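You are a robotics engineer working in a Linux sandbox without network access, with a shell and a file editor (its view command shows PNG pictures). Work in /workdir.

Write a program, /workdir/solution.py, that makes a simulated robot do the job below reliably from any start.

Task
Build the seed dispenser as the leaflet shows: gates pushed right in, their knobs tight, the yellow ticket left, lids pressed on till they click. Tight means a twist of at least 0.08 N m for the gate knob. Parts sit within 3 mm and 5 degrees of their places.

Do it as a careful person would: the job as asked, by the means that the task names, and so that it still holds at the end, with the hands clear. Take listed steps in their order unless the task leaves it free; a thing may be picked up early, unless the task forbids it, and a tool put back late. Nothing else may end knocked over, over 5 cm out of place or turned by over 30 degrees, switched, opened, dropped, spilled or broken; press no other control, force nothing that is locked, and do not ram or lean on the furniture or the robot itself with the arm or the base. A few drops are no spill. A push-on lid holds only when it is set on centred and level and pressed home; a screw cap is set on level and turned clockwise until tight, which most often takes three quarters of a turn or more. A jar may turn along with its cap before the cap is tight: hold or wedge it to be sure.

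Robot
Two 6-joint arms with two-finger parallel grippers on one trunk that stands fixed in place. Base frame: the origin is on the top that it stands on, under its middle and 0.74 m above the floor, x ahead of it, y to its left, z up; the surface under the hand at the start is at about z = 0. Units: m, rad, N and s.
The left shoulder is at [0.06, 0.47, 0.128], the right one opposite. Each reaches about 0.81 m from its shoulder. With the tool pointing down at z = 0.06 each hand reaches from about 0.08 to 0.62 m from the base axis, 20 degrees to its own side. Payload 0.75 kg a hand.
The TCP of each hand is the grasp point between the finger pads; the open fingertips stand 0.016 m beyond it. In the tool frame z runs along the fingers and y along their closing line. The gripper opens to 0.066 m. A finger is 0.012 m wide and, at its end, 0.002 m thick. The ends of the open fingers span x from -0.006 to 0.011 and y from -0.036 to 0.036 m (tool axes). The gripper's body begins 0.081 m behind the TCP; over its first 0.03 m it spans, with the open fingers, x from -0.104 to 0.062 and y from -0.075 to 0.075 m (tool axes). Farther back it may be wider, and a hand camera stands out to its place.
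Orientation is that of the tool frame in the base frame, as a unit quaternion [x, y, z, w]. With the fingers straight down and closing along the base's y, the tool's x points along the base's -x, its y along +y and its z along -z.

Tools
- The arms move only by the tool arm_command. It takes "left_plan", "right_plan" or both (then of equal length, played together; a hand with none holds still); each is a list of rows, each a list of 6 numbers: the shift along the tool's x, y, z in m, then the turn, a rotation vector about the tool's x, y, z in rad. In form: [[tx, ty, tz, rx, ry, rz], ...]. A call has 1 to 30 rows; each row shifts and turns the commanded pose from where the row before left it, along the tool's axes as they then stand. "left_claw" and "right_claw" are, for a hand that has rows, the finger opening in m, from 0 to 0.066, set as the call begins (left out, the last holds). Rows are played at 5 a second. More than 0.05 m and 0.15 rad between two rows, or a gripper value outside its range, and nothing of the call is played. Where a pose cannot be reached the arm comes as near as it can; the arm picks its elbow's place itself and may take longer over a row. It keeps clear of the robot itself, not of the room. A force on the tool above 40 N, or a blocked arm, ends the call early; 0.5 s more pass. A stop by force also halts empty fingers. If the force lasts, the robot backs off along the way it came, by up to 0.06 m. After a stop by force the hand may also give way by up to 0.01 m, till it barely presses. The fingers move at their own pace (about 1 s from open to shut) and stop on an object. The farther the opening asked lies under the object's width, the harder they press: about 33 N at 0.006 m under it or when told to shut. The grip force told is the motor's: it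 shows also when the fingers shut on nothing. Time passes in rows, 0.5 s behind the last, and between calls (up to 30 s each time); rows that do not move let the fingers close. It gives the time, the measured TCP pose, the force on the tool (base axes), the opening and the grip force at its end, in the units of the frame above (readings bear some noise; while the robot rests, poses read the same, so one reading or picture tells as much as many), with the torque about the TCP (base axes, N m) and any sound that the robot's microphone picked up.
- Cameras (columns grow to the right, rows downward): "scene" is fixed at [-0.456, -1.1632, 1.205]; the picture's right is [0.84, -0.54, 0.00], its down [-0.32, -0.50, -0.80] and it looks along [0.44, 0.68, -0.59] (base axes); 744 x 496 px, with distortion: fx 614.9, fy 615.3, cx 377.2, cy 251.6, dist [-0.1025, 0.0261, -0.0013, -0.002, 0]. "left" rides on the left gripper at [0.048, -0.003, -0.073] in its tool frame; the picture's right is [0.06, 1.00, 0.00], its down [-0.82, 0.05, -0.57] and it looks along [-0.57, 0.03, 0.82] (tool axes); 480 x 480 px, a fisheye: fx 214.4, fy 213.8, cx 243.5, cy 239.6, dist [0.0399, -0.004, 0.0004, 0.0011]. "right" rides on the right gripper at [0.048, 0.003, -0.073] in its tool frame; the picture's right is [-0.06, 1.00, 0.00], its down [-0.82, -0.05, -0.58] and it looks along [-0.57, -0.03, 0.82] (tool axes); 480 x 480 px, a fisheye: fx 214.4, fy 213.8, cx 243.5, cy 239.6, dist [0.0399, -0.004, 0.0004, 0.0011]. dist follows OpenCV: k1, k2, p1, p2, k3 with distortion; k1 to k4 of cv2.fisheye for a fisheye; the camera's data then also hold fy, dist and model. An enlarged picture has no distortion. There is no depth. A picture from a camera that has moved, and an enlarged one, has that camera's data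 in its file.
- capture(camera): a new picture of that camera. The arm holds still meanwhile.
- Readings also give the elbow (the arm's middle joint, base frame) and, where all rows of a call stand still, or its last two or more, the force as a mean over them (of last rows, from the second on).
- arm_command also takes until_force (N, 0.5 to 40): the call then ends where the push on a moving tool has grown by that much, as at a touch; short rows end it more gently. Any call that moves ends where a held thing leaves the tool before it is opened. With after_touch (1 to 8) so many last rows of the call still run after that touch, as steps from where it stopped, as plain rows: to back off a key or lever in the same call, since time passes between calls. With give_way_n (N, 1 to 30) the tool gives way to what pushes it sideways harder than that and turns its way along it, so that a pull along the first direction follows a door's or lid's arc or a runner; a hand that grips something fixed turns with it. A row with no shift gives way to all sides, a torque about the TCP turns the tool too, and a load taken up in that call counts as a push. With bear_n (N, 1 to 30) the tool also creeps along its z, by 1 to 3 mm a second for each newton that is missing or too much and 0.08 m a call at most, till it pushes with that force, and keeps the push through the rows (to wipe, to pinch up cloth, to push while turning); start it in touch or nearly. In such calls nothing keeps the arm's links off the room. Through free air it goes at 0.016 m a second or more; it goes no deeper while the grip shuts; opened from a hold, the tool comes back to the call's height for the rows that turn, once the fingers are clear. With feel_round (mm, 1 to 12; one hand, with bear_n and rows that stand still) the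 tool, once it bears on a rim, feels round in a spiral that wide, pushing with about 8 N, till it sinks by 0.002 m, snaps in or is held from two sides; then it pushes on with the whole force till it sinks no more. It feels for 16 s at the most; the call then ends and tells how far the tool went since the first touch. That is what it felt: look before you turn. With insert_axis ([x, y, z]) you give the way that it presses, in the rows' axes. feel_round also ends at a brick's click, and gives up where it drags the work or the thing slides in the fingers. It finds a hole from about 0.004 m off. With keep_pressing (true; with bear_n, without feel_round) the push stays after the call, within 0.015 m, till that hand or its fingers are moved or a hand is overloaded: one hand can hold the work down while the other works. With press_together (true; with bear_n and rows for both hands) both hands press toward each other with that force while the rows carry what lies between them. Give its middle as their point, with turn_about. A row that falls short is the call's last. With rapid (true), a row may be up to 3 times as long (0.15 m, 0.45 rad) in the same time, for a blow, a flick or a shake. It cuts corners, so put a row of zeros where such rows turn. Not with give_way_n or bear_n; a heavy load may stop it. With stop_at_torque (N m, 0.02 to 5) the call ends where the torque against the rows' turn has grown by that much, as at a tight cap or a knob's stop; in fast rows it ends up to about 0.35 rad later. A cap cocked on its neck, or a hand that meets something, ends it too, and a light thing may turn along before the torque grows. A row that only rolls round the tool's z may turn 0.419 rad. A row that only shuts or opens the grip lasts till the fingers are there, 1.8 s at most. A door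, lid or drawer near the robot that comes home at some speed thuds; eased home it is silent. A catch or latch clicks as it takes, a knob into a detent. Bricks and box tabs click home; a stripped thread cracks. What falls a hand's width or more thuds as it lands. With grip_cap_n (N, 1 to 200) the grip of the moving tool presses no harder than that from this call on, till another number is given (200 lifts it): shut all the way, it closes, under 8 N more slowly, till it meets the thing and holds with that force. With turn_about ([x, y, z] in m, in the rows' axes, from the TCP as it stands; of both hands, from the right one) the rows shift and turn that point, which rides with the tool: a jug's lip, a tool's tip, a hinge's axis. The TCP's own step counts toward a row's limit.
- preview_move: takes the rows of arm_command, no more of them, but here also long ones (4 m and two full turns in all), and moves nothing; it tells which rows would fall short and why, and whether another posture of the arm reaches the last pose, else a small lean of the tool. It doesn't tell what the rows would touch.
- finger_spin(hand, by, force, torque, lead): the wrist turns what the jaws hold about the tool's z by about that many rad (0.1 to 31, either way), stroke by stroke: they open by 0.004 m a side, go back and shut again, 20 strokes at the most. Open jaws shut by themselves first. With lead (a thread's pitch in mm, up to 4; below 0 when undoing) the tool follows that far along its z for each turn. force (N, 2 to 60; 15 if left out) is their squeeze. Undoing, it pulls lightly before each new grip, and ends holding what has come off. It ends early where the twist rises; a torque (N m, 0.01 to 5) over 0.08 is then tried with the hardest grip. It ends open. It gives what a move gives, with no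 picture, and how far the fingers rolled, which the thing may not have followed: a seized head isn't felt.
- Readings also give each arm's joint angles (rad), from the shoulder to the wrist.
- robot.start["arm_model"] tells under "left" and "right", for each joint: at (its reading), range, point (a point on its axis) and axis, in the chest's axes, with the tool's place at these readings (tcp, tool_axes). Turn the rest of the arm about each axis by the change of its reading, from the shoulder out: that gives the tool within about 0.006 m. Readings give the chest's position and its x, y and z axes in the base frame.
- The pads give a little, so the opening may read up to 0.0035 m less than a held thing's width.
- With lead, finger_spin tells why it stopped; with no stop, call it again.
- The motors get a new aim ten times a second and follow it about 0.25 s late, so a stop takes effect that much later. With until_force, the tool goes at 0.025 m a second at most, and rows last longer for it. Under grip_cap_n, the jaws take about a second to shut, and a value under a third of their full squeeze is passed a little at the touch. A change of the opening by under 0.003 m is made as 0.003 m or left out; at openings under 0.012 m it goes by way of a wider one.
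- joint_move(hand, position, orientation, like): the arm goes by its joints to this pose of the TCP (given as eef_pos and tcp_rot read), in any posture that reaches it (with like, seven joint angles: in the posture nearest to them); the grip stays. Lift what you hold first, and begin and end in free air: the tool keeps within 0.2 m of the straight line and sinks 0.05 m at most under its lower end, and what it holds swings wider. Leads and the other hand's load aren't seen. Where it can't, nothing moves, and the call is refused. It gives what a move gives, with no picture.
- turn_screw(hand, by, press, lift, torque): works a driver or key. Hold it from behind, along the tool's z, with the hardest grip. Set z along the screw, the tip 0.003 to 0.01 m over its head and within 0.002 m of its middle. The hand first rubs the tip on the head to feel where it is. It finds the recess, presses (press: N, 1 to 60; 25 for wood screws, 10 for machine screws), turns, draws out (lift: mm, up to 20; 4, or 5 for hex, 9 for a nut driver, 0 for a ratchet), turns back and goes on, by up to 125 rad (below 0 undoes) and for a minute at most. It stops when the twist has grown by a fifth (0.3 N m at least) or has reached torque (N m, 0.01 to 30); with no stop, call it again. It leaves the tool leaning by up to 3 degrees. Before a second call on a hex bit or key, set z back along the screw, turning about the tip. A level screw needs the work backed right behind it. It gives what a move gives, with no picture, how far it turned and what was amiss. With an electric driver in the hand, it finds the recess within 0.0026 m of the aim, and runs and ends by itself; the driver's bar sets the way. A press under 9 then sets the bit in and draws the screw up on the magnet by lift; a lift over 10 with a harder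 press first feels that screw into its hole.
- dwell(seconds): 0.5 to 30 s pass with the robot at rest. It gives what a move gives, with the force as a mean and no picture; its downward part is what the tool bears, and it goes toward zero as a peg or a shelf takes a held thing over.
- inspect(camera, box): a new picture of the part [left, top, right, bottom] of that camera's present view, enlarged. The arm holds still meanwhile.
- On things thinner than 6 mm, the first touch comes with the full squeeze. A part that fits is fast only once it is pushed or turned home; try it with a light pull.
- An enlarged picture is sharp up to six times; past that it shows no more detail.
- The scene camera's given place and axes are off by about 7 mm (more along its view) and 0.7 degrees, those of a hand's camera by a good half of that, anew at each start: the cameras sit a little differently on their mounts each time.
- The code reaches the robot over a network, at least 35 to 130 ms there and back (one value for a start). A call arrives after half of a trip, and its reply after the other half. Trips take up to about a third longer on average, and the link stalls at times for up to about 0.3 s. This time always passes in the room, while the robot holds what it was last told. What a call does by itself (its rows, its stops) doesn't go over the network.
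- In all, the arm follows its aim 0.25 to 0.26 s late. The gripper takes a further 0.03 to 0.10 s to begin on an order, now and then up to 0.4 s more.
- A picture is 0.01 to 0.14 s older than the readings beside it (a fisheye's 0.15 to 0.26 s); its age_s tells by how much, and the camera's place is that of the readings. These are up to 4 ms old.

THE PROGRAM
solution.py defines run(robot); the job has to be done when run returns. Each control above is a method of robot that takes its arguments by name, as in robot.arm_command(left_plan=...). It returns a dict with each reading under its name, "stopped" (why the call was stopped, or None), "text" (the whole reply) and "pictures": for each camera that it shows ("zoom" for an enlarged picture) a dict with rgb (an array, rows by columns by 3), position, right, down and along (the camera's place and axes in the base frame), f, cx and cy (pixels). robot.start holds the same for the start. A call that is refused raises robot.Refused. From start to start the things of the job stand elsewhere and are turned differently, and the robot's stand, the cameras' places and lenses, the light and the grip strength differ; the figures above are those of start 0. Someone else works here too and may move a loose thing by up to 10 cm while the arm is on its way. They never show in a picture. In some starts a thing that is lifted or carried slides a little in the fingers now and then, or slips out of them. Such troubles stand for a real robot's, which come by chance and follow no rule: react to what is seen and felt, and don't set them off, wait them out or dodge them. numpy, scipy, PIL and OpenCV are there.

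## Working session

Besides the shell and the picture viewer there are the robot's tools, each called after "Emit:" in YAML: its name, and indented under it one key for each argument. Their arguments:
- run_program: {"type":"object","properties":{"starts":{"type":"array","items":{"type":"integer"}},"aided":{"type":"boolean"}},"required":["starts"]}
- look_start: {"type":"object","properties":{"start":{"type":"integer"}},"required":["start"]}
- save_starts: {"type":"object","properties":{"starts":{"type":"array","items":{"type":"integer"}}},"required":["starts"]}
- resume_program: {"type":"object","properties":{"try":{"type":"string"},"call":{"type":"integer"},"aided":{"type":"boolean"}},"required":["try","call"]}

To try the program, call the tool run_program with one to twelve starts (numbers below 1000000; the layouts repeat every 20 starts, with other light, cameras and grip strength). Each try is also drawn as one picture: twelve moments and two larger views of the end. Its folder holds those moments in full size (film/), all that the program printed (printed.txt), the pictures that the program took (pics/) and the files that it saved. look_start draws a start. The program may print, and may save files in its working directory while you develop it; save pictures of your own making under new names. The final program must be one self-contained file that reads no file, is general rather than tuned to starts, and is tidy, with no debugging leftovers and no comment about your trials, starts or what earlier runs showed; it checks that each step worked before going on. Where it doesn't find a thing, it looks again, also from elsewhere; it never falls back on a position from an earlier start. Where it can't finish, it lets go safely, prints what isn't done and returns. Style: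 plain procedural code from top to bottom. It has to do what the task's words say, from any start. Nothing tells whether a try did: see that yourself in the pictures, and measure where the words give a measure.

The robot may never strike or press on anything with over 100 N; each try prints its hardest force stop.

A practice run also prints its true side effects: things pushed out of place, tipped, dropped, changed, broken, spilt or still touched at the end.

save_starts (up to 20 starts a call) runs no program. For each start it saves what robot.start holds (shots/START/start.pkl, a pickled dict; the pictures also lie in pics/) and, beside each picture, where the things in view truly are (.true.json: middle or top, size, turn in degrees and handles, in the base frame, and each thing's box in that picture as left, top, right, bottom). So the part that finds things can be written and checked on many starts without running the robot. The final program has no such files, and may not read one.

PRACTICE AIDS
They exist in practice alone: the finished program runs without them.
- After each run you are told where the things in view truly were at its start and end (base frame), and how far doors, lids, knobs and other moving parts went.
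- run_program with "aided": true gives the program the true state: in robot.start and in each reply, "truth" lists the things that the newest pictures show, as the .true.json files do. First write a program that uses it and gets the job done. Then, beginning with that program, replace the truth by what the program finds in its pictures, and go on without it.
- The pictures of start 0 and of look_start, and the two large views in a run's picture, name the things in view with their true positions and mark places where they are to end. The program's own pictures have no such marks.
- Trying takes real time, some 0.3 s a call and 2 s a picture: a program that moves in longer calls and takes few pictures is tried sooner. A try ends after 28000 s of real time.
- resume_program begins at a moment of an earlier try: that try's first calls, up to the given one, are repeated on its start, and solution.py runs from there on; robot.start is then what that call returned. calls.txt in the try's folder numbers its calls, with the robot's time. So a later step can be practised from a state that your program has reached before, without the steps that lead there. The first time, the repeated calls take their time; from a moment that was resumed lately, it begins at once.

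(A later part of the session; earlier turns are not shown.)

```bash
cd /workdir && grep -v "accept\|^left_\|^right_\|^chest" runs/022_start1/printed.txt | cut -c1-170
```

```text
[510 661s]   LOOK knob 1 m=0.74 go 7.5 aside [-0.2 -0.6  0. ] turn [ 0.8 -1.7 -0.6]
[510 661s] start z 7.5 xy [-2.97 -0.61] q6 1.038 e [-0.32 -0.97 -0.05  0.    0.08 -0.24] M [-0.02, 0.06, 0.0] op 25.0 None
[511 662s] down z 7.6 xy [-2.59  0.04] q6 1.038 e [-0.48 -0.9   0.32  0.33 -0.23 -0.31] M [0.09, 0.03, 0.0] op 25.0 None
[512 663s] down z 7.1 xy [-2.21 -0.3 ] q6 1.038 e [-0.49 -0.85  0.82  0.3  -0.51 -0.35] M [0.23, -0.01, 0.02] op 25.0 None
[513 666s] roll z 6.7 xy [-0.85  1.6 ] q6 -2.784 e [-0.22 -0.45  0.09  0.1  -0.15 -0.92] M [0.1, 0.03, 0.04] op 25.0 None
[516 669s] open z 7.0 xy [-1.34  1.94] q6 -2.782 e [-0.02 -0.03  0.12 -0.01 -0.27 -0.11] M [-0.12, -0.1, 0.03] op 37.9 None
[517 672s] back z 7.3 xy [-2.41  0.67] q6 2.796 e [-0.24 -0.05  0.21  0.17 -0.22  0.23] M [0.04, -0.02, -0.02] op 37.9 None
[520 674s] shut z 7.1 xy [-2.61  0.88] q6 2.803 e [-0.24 -0.1   0.28  0.11 -0.3  -0.17] M [-0.09, -0.08, 0.01] op 24.8 None
[521 679s] roll z 6.6 xy [-2.18  0.74] q6 -2.789 e [-0.21 -0.13  0.23  0.12 -0.16 -0.63] M [0.05, 0.08, 0.01] op 24.8 None
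[523 681s] open z 6.6 xy [-2.19  0.65] q6 -2.796 e [-0.22 -0.13  0.24  0.12 -0.15 -0.23] M [-0.11, -0.1, 0.0] op 37.8 None
[524 684s] back z 5.5 xy [-2.98  0.94] q6 2.800 e [-0.22 -0.14  0.04  0.   -0.18  0.  ] M [-0.01, 0.02, 0.01] op 37.8 None
[527 686s] shut z 5.2 xy [-2.59  0.39] q6 2.803 e [-0.22 -0.1  -0.09  0.    0.13 -0.17] M [0.12, 0.09, 0.02] op 24.4 None
[528 691s] roll z 6.5 xy [-1.79  0.93] q6 -2.789 e [-0.19 -0.14  0.23  0.19 -0.15 -0.63] M [0.03, 0.13, 0.0] op 24.4 None
[530 692s] open z 6.6 xy [-1.9   0.75] q6 -2.794 e [-0.19 -0.14  0.25  0.13 -0.14 -0.34] M [-0.06, -0.11, 0.01] op 37.5 None
[531 696s] back z 5.2 xy [-2.61  0.55] q6 2.798 e [-0.25 -0.17  0.05  0.11 -0.04  0.11] M [0.02, -0.01, 0.01] op 37.5 None
[534 698s] shut z 5.4 xy [-2.97  0.82] q6 2.801 e [-0.23 -0.21  0.15  0.   -0.26 -0.06] M [-0.09, -0.05, 0.02] op 24.4 None
[535 702s] roll z 5.2 xy [-2.31  1.12] q6 -2.789 e [-0.19 -0.22  0.13  0.09 -0.21 -0.63] M [-0.06, 0.09, 0.04] op 24.4 None
[537 704s] open z 5.2 xy [-2.05  0.44] q6 -2.793 e [-0.2  -0.19  0.07  0.08  0.05 -0.4 ] M [0.09, 0.09, 0.0] op 38.5 None
[538 707s] back z 5.7 xy [-3.61  0.04] q6 2.796 e [-0.34 -0.21  0.2   0.   -0.22  0.23] M [0.03, 0.03, 0.0] op 38.5 None
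[541 710s] shut z 5.5 xy [-3.44 -0.55] q6 2.801 e [-0.36 -0.18  0.11 -0.    0.03 -0.06] M [0.14, 0.06, -0.01] op 24.4 None
[542 714s] roll z 5.2 xy [-2.14  1.09] q6 -2.789 e [-0.21 -0.18  0.05  0.18 -0.1  -0.63] M [-0.06, -0.02, 0.01] op 24.4 None
[544 716s] open z 5.2 xy [-2.18  0.73] q6 -2.798 e [-0.21 -0.2   0.08  0.12 -0.05 -0.11] M [-0.08, -0.11, 0.01] op 38.5 None
[545 720s] back z 6.4 xy [-2.36  0.88] q6 2.800 e [-0.22 -0.19  0.3   0.12 -0.3   0.  ] M [0.09, 0.08, -0.02] op 38.5 None
[548 722s] shut z 6.3 xy [-2.39  0.61] q6 2.801 e [-0.23 -0.21  0.32  0.11 -0.26 -0.06] M [-0.06, -0.11, -0.01] op 24.4 None
[549 728s] roll z 5.6 xy [-1.86  1.11] q6 -2.793 e [-0.19 -0.21  0.18  0.19 -0.18 -0.4 ] M [-0.01, -0.07, 0.0] op 24.4 None
[551 730s] open z 5.9 xy [-2.24  1.51] q6 -2.800 e [-0.19 -0.2   0.22  0.19 -0.37  0.  ] M [-0.06, -0.08, 0.0] op 38.4 None
[552 733s] back z 4.8 xy [-1.91  0.8 ] q6 2.793 e [-0.18 -0.24  0.08  0.13 -0.03  0.4 ] M [0.08, 0.04, 0.03] op 38.4 None
[555 736s] shut z 4.7 xy [-2.38  1.11] q6 2.794 e [-0.21 -0.24  0.06  0.12 -0.17  0.34] M [-0.08, -0.11, -0.02] op 24.4 None
[556 742s] roll z 4.7 xy [-2.11  1.51] q6 -2.793 e [-0.15 -0.23  0.04  0.1  -0.2  -0.4 ] M [0.06, 0.04, 0.08] op 24.4 None
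[558 744s] open z 4.7 xy [-2.12  1.42] q6 -2.798 e [-0.15 -0.23  0.05  0.1  -0.18 -0.11] M [0.08, 0.05, 0.01] op 38.4 None
[559 748s] back z 6.7 xy [-2.68  0.61] q6 2.798 e [-0.22 -0.22  0.41  0.   -0.39  0.11] M [0.05, 0.08, 0.01] op 38.4 None
[562 750s] shut z 6.7 xy [-2.58  0.49] q6 2.798 e [-0.22 -0.26  0.48  0.   -0.42  0.11] M [-0.03, -0.09, 0.0] op 24.4 None
[563 750s]    > arm_command stopped in row 3 (left hand): the torque grew by the amount asked; the commanded pose is now the measured one
[563 751s] roll z 6.7 xy [-3.64 -0.05] q6 2.489 e [  -0.31   -0.29    0.53   -0.1    -0.5  -303.04] M [-0.14, -0.13, -0.18] op 24.3 stopped in row 3 (left hand): the torq
clock: 750.7
left joints allow a turn about the tool's z of: [5.411, -0.524]
stopped in row 3 (left hand): the torque grew by the amount asked; the commanded pose is now the measured one
[565 752s] rest z 6.8 xy [-3.74 -0.13] q6 2.489 e [-0.01  0.01  0.01 -0.01  0.    0.  ] M [-0.13, -0.1, -0.16] op 24.3 None
[566 752s] rest z 6.9 xy [-3.86 -0.11] q6 2.491 e [-0.02 -0.02  0.07 -0.01 -0.09 -0.11] M [-0.17, -0.05, -0.15] op 24.3 None
[567 753s] rest z 6.9 xy [-3.86 -0.2 ] q6 2.491 e [-0.03 -0.03  0.08 -0.01 -0.07 -0.11] M [-0.17, -0.07, -0.11] op 24.4 None
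[568 754s] more z 6.5 xy [-3.49 -1.23] q6 2.480 e [-0.05 -0.02  0.   -0.02  0.3  -1.2 ] M [-0.08, -0.02, -0.04] op 24.4 None
[569 755s] more z 6.3 xy [-3.34 -0.57] q6 2.449 e [-0.04 -0.02 -0.04  0.1   0.2  -1.15] M [0.04, -0.09, 0.04] op 24.4 None
[570 755s] more z 6.4 xy [-3.32  0.1 ] q6 2.435 e [ 0.03 -0.   -0.05  0.01  0.06 -2.06] M [-0.1, -0.15, 0.11] op 24.4 None
[571 756s] more z 6.4 xy [-3.3   0.65] q6 2.409 e [ 0.08 -0.03 -0.01 -0.01 -0.11 -2.29] M [0.05, -0.02, 0.19] op 24.4 None
[572 757s] more z 6.2 xy [-3.31  0.24] q6 2.393 e [ 0.06  0.03 -0.14 -0.02  0.11 -3.09] M [0.18, 0.11, 0.35] op 24.4 None
[573 758s] more z 6.7 xy [-3.7   0.89] q6 2.365 e [ 0.06  0.05 -0.09 -0.02 -0.14 -3.21] M [0.07, 0.01, 0.39] op 24.3 None
[574 758s] more z 6.6 xy [-3.82  0.59] q6 2.340 e [ 0.07  0.05 -0.09 -0.13 -0.09 -3.5 ] M [0.18, 0.11, 0.44] op 24.3 None
[575 759s] more z 6.6 xy [-4.04  0.4 ] q6 2.320 e [-0.01  0.04 -0.09 -0.   -0.08 -4.07] M [0.04, 0.13, 0.43] op 24.3 None
[576 760s] more z 6.5 xy [-4.07 -0.1 ] q6 2.288 e [ 0.    0.02 -0.1  -0.11  0.04 -3.95] M [0.13, 0.07, 0.49] op 24.3 None
[577 761s] more z 6.4 xy [-4.19 -0.29] q6 2.265 e [-0.06  0.01 -0.09 -0.    0.05 -4.35] M [-0.01, 0.17, 0.5] op 24.3 None
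[578 762s] more z 6.6 xy [-4.59 -0.25] q6 2.206 e [-0.1   0.02 -0.06 -0.01 -0.04 -2.69] M [0.04, 0.19, 0.29] op 24.1 None
[579 762s] more z 6.5 xy [-4.59 -0.56] q6 2.204 e [-0.11  0.02 -0.08 -0.02  0.05 -4.3 ] M [0.21, 0.14, 0.46] op 24.1 None
[580 763s] more z 6.6 xy [-4.49 -0.24] q6 2.187 e [-0.04  0.01 -0.06 -0.13 -0.03 -5.04] M [0.12, 0.21, 0.63] op 24.1 None
[581 764s] more z 6.7 xy [-5.1  -0.98] q6 2.129 e [-0.19  0.07 -0.11 -0.01  0.11 -3.44] M [0.07, 0.1, 0.36] op 24.0 None
[582 765s] more z 6.8 xy [-5.32 -0.54] q6 2.105 e [-0.15  0.05 -0.07 -0.1  -0.07 -3.78] M [-0.26, -0.04, 0.44] op 23.8 None
[583 766s] more z 6.9 xy [-6.06 -1.42] q6 2.026 e [-0.27  0.07 -0.07 -0.11  0.04 -4.98] M [-0.21, -0.12, 0.56] op 23.7 None
[584 767s] more z 7.7 xy [-7.18 -1.87] q6 1.888 e [-0.4   0.06  0.07 -0.11 -0.16 -2.81] M [-0.18, -0.06, 0.29] op 22.6 None
[585 768s] more z 7.9 xy [-7.81 -2.42] q6 1.819 e [-0.49  0.07  0.1  -0.13 -0.14 -4.58] M [-0.16, -0.12, 0.51] op 22.1 None
[586 769s] more z 7.6 xy [-9.29 -3.54] q6 1.686 e [-0.7   0.06  0.06 -0.12 -0.06 -2.69] M [0.02, 0.01, 0.24] op 20.1 None
[587 769s]    > arm_command stopped in row 2 (left hand): the held thing left the tool; the commanded pose is now the measured one
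[587 770s] more z 7.9 xy [-16.38  -7.27] q6 1.559 e [-1.48  0.13 -0.01 -0.4  -0.16 -1.15] M [-0.1, -0.1, 0.02] op 0.0 stopped in row 2 (left hand): the held thing left th
[588 771s] more z 7.8 xy [-16.64  -8.1 ] q6 1.464 e [-1.55  0.1   0.03 -0.42 -0.04 -1.43] M [-0.05, -0.11, -0.01] op 0.0 None
[589 772s] more z 7.8 xy [-16.64  -8.41] q6 1.365 e [-1.56  0.11  0.02 -0.43  0.06 -1.49] M [0.0, -0.1, 0.02] op 0.0 None
[590 773s] more z 7.4 xy [-17.05  -8.07] q6 1.262 e [-1.54  0.11 -0.06 -0.53 -0.02 -1.32] M [-0.09, -0.09, -0.01] op 0.0 None
[591 774s] more z 7.4 xy [-17.18  -8.17] q6 1.166 e [-1.57  0.11 -0.06 -0.5  -0.02 -1.55] M [0.05, 0.03, 0.01] op 0.0 None
[592 775s] more z 7.4 xy [-17.37  -8.17] q6 1.066 e [-1.59  0.11 -0.07 -0.51 -0.03 -1.55] M [0.07, 0.05, 0.06] op 0.0 None
[595 777s] END real 183 cpu 1
```

```bash
cd /workdir; wc -l src/*.py dev/*.py; cat src/a_geom.py src/b_parts.py
```

```text
   179 src/a_geom.py
    72 src/b_parts.py
    82 src/c_kin.py
   210 src/d_edge.py
   159 src/e_belief.py
   239 src/f_move.py
   152 src/g_look.py
   130 src/h_find.py
   152 src/i_plan.py
   142 src/j_take.py
   143 src/k_fit.py
    54 dev/base.py
   211 dev/edge.py
    55 dev/exp1.py
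    14 dev/exp2.py
    10 dev/exp3.py
    27 dev/exp4.py
    27 dev/exp5.py
   161 dev/geom.py
     6 dev/gridv.py
    18 dev/kin.py
     1 dev/main.py
    49 dev/mock.py
    54 dev/models0.py
    14 dev/mont.py
    33 dev/pfit.py
    10 dev/ph.py
    24 dev/plan_test.py
     3 dev/sub.py
    11 dev/t1.py
    19 dev/t10.py
    10 dev/t2.py
    10 dev/t3.py
    26 dev/t4.py
     6 dev/t5.py
    10 dev/t6.py
    29 dev/t7.py
    10 dev/t8.py
    18 dev/t9.py
    29 dev/tools.py
    11 dev/u1.py
    21 dev/u2.py
    23 dev/u3.py
    28 dev/u4.py
    24 dev/u5.py
    37 dev/u6.py
    22 dev/v1.py
    19 dev/v2.py
   111 dev/z_dev.py
  2905 total
from itertools import product
from types import SimpleNamespace

import cv2
import numpy as np
from scipy.spatial import ConvexHull
from scipy.spatial.transform import Rotation

MM = 0.001
DEG = np.pi / 180


# ---------------------------------------------------------------- poses

def turn(vector):
    return cv2.Rodrigues(np.array(vector, float))[0]


def pose(x=0.0, y=0.0, z=0.0, yaw=0.0, pitch=0.0, roll=0.0):
    """A 4x4 pose from a place in m and angles in degrees."""
    T = np.eye(4)
    T[:3, :3] = turn([0, 0, yaw * DEG]) @ turn([0, pitch * DEG, 0]) @ turn([roll * DEG, 0, 0])
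    T[:3, 3] = x, y, z
    return T


def inv(T):
    U = np.eye(4)
    U[:3, :3] = T[:3, :3].T
    U[:3, 3] = -T[:3, :3].T @ T[:3, 3]
    return U


def carry(T, points):
    return np.asarray(points) @ T[:3, :3].T + T[:3, 3]


def twist(d):
    """The pose made of the shift d[:3] and the rotation vector d[3:]."""
    T = np.eye(4)
    T[:3, :3] = turn(d[3:])
    T[:3, 3] = d[:3]
    return T


def untwist(T):
    sine = 0.5 * np.array([T[2, 1] - T[1, 2], T[0, 2] - T[2, 0], T[1, 0] - T[0, 1]])
    angle = np.arctan2(np.linalg.norm(sine), 0.5 * (np.trace(T[:3, :3]) - 1))
    vector = sine / np.sinc(angle / np.pi) if angle < 3 else Rotation.from_matrix(T[:3, :3]).as_rotvec()
    return np.concatenate([T[:3, 3], vector])


def skew(v):
    return np.array([[0, -v[2], v[1]], [v[2], 0, -v[0]], [-v[1], v[0], 0]])


def adjoint(T):
    """Takes a small motion in the frame T to the same motion in T's parent frame."""
    A = np.zeros((6, 6))
    A[:3, :3] = A[3:, 3:] = T[:3, :3]
    A[:3, 3:] = skew(T[:3, 3]) @ T[:3, :3]
    return A


def spread(shift, angle):
    """A pose covariance from standard deviations in mm and degrees."""
    return np.diag(np.r_[np.ones(3) * shift * MM, np.ones(3) * angle * DEG] ** 2)


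def yaw_of(T):
    return np.degrees(np.arctan2(T[1, 0], T[0, 0]))


# ---------------------------------------------------------------- solid models

def box(x0, x1, y0, y1, z0, z1):
    return [(x, y, z) for x in (x0, x1) for y in (y0, y1) for z in (z0, z1)]


def slab(x, y, dx, dy, z0, z1):
    return box(x - dx / 2, x + dx / 2, y - dy / 2, y + dy / 2, z0, z1)


def prism(outline, z0, z1):
    return [(x, y, z) for x, y in outline for z in (z0, z1)]


def frame(x, y, dx, dy, hx, hy, z0, z1, bevel=0.0):
    """Four walls, dx by dy outside, round a hole of hx by hy whose upper edge may be bevelled."""
    def section(outer, inner):
        top = [(inner / 2, z1 - bevel), (inner / 2 + bevel, z1)] if bevel else [(inner / 2, z1)]
        return [(inner / 2, z0), (outer / 2, z0), (outer / 2, z1)] + top
    return [[(x + s * a, y + b, z) for a, z in section(dx, hx) for b in (-dy / 2, dy / 2)] for s in (-1, 1)] + \
           [[(x + b, y + s * a, z) for a, z in section(dy, hy) for b in (-dx / 2, dx / 2)] for s in (-1, 1)]


def faces_of(corners):
    planes = []
    for plane in ConvexHull(corners).equations:
        if not any(np.allclose(plane, other, atol=1e-6) for other in planes):
            planes.append(plane)
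    return np.array(planes)


def stack_planes(solids):
    planes = [faces_of(corners) for corners in solids]
    most = max(len(p) for p in planes)
    return np.array([np.vstack([p] + [p[:1]] * (most - len(p))) for p in planes])


def build_model(solids, clear=(), spacing=2.0):
    """Points along the creases of a union of convex solids, given by their corners in mm."""
    every = [np.array(s, float) * MM for s in list(solids) + list(clear)]
    planes = stack_planes(every)
    points, tangents = [], []
    for corners in every:
        faces = faces_of(corners)
        on = np.abs(corners @ faces[:, :3].T + faces[:, 3]) < 1e-7
        for i in range(len(corners)):
            for j in range(i):
                if (on[i] & on[j]).sum() < 2:
                    continue
                way = corners[j] - corners[i]
                length = np.linalg.norm(way)
                count = int(round(length / (spacing * MM)))
                for t in (np.arange(count) + 0.5) / max(count, 1):
                    points.append(corners[i] + t * way)
                    tangents.append(way / length)
    points, tangents = np.array(points), np.array(tangents)
    u = np.cross(tangents, np.eye(3)[np.abs(tangents).argmin(1)])
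    u /= np.linalg.norm(u, axis=1, keepdims=True)
    v = np.cross(tangents, u)
    filled = np.zeros(len(points), int)
    for a in (np.arange(24) + 0.5) * np.pi / 12:
        probe = points + 0.1 * MM * (np.cos(a) * u + np.sin(a) * v)
        filled += ((planes[:, :, :3] @ probe.T + planes[:, :, 3:]).max(1) < 0).any(0)
    keep = np.flatnonzero((filled != 12) & (filled < 24))
    cells = np.c_[np.round(points[keep] / (0.5 * MM)), np.round(np.abs(tangents[keep]))]
    keep = keep[np.sort(np.unique(cells, axis=0, return_index=True)[1])]
    corners = np.vstack(every)
    return {"points": points[keep], "tangents": tangents[keep], "opaque": planes[:len(solids)], "planes": planes,
            "low": corners.min(0), "high": corners.max(0)}


def hidden(points, eye, planes):
    """Which points a set of convex solids hides from the eye."""
    if not len(planes) or not len(points):
        return np.zeros(len(points), bool)
    a = (planes[:, :, :3] @ points.T + planes[:, :, 3:] + 0.05 * MM).astype(np.float32)
    b = (planes[:, :, :3] @ eye + planes[:, :, 3]).astype(np.float32)[:, :, None]
    closing = a - b
    t = a / np.where(np.abs(closing) < 1e-9, -1e-9, closing)
    enter = np.where(closing > 1e-9, t, 0).max(1).clip(0)
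    leave = np.where(closing > 1e-9, 1, t).min(1).clip(None, 1)
    return (enter < leave).any(0)


def merge(placed):
    """One model made of several (model, pose) pairs."""
    most = max(m["opaque"].shape[1] for m, T in placed)
    opaque = [np.concatenate([m["opaque"]] + [m["opaque"][:, :1]] * (most - m["opaque"].shape[1]), 1) @ inv(T)
              for m, T in placed]
    points = np.vstack([carry(T, m["points"]) for m, T in placed])
    return {"points": points, "opaque": np.vstack(opaque), "low": points.min(0), "high": points.max(0),
            "tangents": np.vstack([m["tangents"] @ T[:3, :3].T for m, T in placed])}


def corners_of(model):
    return np.array(box(*np.c_[model["low"], model["high"]].ravel()))


def middle_of(model):
    return (model["low"] + model["high"]) / 2


def radius_of(model):
    return np.linalg.norm(model["high"] - model["low"]) / 2


# ---------------------------------------------------------------- the parts (mm; x away from the front, y left, z up)

def ring(x, radius, count):
    return [(x + radius * np.cos(a), radius * np.sin(a)) for a in np.arange(count) * 2 * np.pi / count]


SIDES = (1, -1)
SHAPES = {
    "foot": [slab(0, 0, 139, 199, 0, 12)] + frame(0, 0, 107, 148, 102, 142, 12, 17)
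    + [wall for s in SIDES for wall in frame(0, s * 84, 98.8, 20.8, 90.8, 12.8, 12, 36, 1)],
    "panel": [slab(0, 0, 90, 12, 1, 111) + slab(0, 0, 88, 10, 0, 112)],
    "pan": [slab(0, 0, 100, 140, 0, 4)] + frame(0, 0, 100, 140, 95.6, 135.6, 0, 18),
    "grid": frame(0, 0, 93, 133, 85.5, 126, 0, 13) + [slab(0, k * 21.2, 93, 4, 0, 13) for k in range(-2, 3)],
    "bracket": [box(-49, 49, -26.3, 26.3, 15.5, 30), box(41, 45, -59, 59, 30, 48)]
    + [solid for s in SIDES for solid in (box(s * 18.8, s * 49, -94, 94, 15.5, 30), box(-49, 49, s * 63.7, s * 94, 15.5, 30),
                                          box(-49, 49, s * 74.6, s * 94, 0, 30))],
    "spout": frame(0, 0, 36, 36, 28, 28, 0, 36) + frame(0, 0, 56, 56, 28, 28, 36, 39.6)
    + frame(0, 0, 56, 56, 28, 28, 45.2, 49) + frame(0, 0, 49, 49, 41, 41, 49, 64, 1)
    + [box(-38, -28, -28, 28, 36, 39.6), box(22, 28, -28, 28, 39.6, 45.2)]
    + [prism([(-38, s * 28), (-38, s * 23), (-34, s * 20.5), (28, s * 20.5), (28, s * 28)], 39.6, 45.2) for s in SIDES],
    "gate": [prism([(x, s * y) for x, y in ((-49, 12), (-39, 20), (46, 20), (49, 17)) for s in SIDES], 0, 3.8),
             slab(-36, 0, 15.7, 15.7, 3.8, 17), prism(ring(-36, 3, 6), 17, 27)],
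    "knob": [[(x, y, z) for radius, z in ((13, 0), (12.1, 19)) for x, y in ring(0, radius, 12)]],
    "hopper": frame(-42.6, 0, 9.8, 50, 3.8, 43.8, 88.5, 104, 0.8) + [slab(-42.6, 0, 9.8, 50, 88.5, 90.5)]
    + [[(-22 + k * x, s * y, z) for x, z in ((1.9, 40), (4.9, 40), (4.9, 107), (3.9, 107), (1.9, 105)) for y in (22, 26)]
       for k in SIDES for s in SIDES],
    "pane": [slab(0, 0, 3, 51, 0, 62)],
    "ticket": [slab(0, 0, 3, 43, 0, 45)],
    "lid": [slab(0, 0, 68.5, 50.5, 0, 6.5), slab(0, 0, 75.6, 57.6, 6.5, 8.9), slab(0, 0, 30.3, 6.9, 8.9, 23)],
    "block": [slab(0, 0, 112, 80, 0, 23.6)],
    "rack": [slab(0, 0, 151, 65, 0, 15.7)],
}
SEE_THROUGH = {"hopper": frame(0, 0, 76, 58, 70, 52, 40, 115) + frame(0, 0, 40, 40, 34, 34, 0, 15.7)}
MODELS = {kind: build_model(solids, SEE_THROUGH.get(kind, ())) for kind, solids in SHAPES.items()}
# Only the knob's rims show as edges, not its flutes.
MODELS["knob"] = build_model(SHAPES["knob"], spacing=1.0)
RIMS = np.abs(MODELS["knob"]["tangents"][:, 2]) < 0.5
MODELS["knob"].update({key: MODELS["knob"][key][RIMS] for key in ("points", "tangents")})

# What stands in the two holders at the start.
CONTENTS = {
    "block": [("panel 1", pose(0, 0.024, 0.006)), ("panel 2", pose(0, -0.024, 0.006))],
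    "rack": [(name, pose(x, 0, 0.006)) for name, x in
             (("ticket 1", -0.06), ("ticket 2", -0.02), ("pane 1", 0.02), ("pane 2", 0.06))],
}

# The hand in the tool frame. A finger's y counts outward from its tip's face.
FINGER_LINES = [((8.95, 0, 16), (-1.14, 0, 16)), ((-1.14, 0, 16), (-19.08, 5.02, -36)),
                ((9, 1.38, 16), (14.22, 13.14, -10)), ((8.95, 0, 16), (15.97, 3.88, -20)),
                ((2.8, 1.76, -1.69), (6.25, 3.75, -20)), ((2.8, 1.76, -1.69), (-7.07, 4.57, -30))]
FINGER = [[(x, y, 16.3) for x in (-1.5, 9.3) for y in (0, 1.6)] + [(x, y, -45) for x in (-23, 25) for y in (5.5, 27)],
          box(-24, 28, 6, 28, -81, -45)]
FINGERS = {s: build_model([np.multiply(solid, (1, s, 1)) for solid in FINGER], spacing=3.5) for s in SIDES}
PALM = build_model([box(-23, 23, -75, 75, -118, -81), box(20, 62, -10, 10, -106, -82), box(-108, -20, -24, 24, -152, -105),
                    box(-30, 30, -36, 36, -230, -118)], spacing=9)
ARM_LINK = build_model([box(-34, 34, -34, 34, 20, 330)], spacing=20)
POLE = build_model([slab(20, 0, 60, 60, 0, 1000), slab(20, 0, 130, 130, 0, 50)], spacing=100)


def kind_of(name):
    return name.split()[0]


def finger_creases(opening):
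    """The creases of both fingers that the hand's own camera sees."""
    lines = np.array([np.add(line, (0, opening / MM / 2, 0)) * (1, s, 1) for line in FINGER_LINES for s in SIDES]) * MM
    way = lines[:, 1] - lines[:, 0]
    points = (lines[:, :1] + np.linspace(0.06, 0.97, 20)[:, None] * way[:, None]).reshape(-1, 3)
    return {"points": points, "tangents": np.repeat(way / np.linalg.norm(way, axis=1, keepdims=True), 20, 0),
            "opaque": np.zeros((0, 4, 4)), "low": points.min(0), "high": points.max(0)}
```

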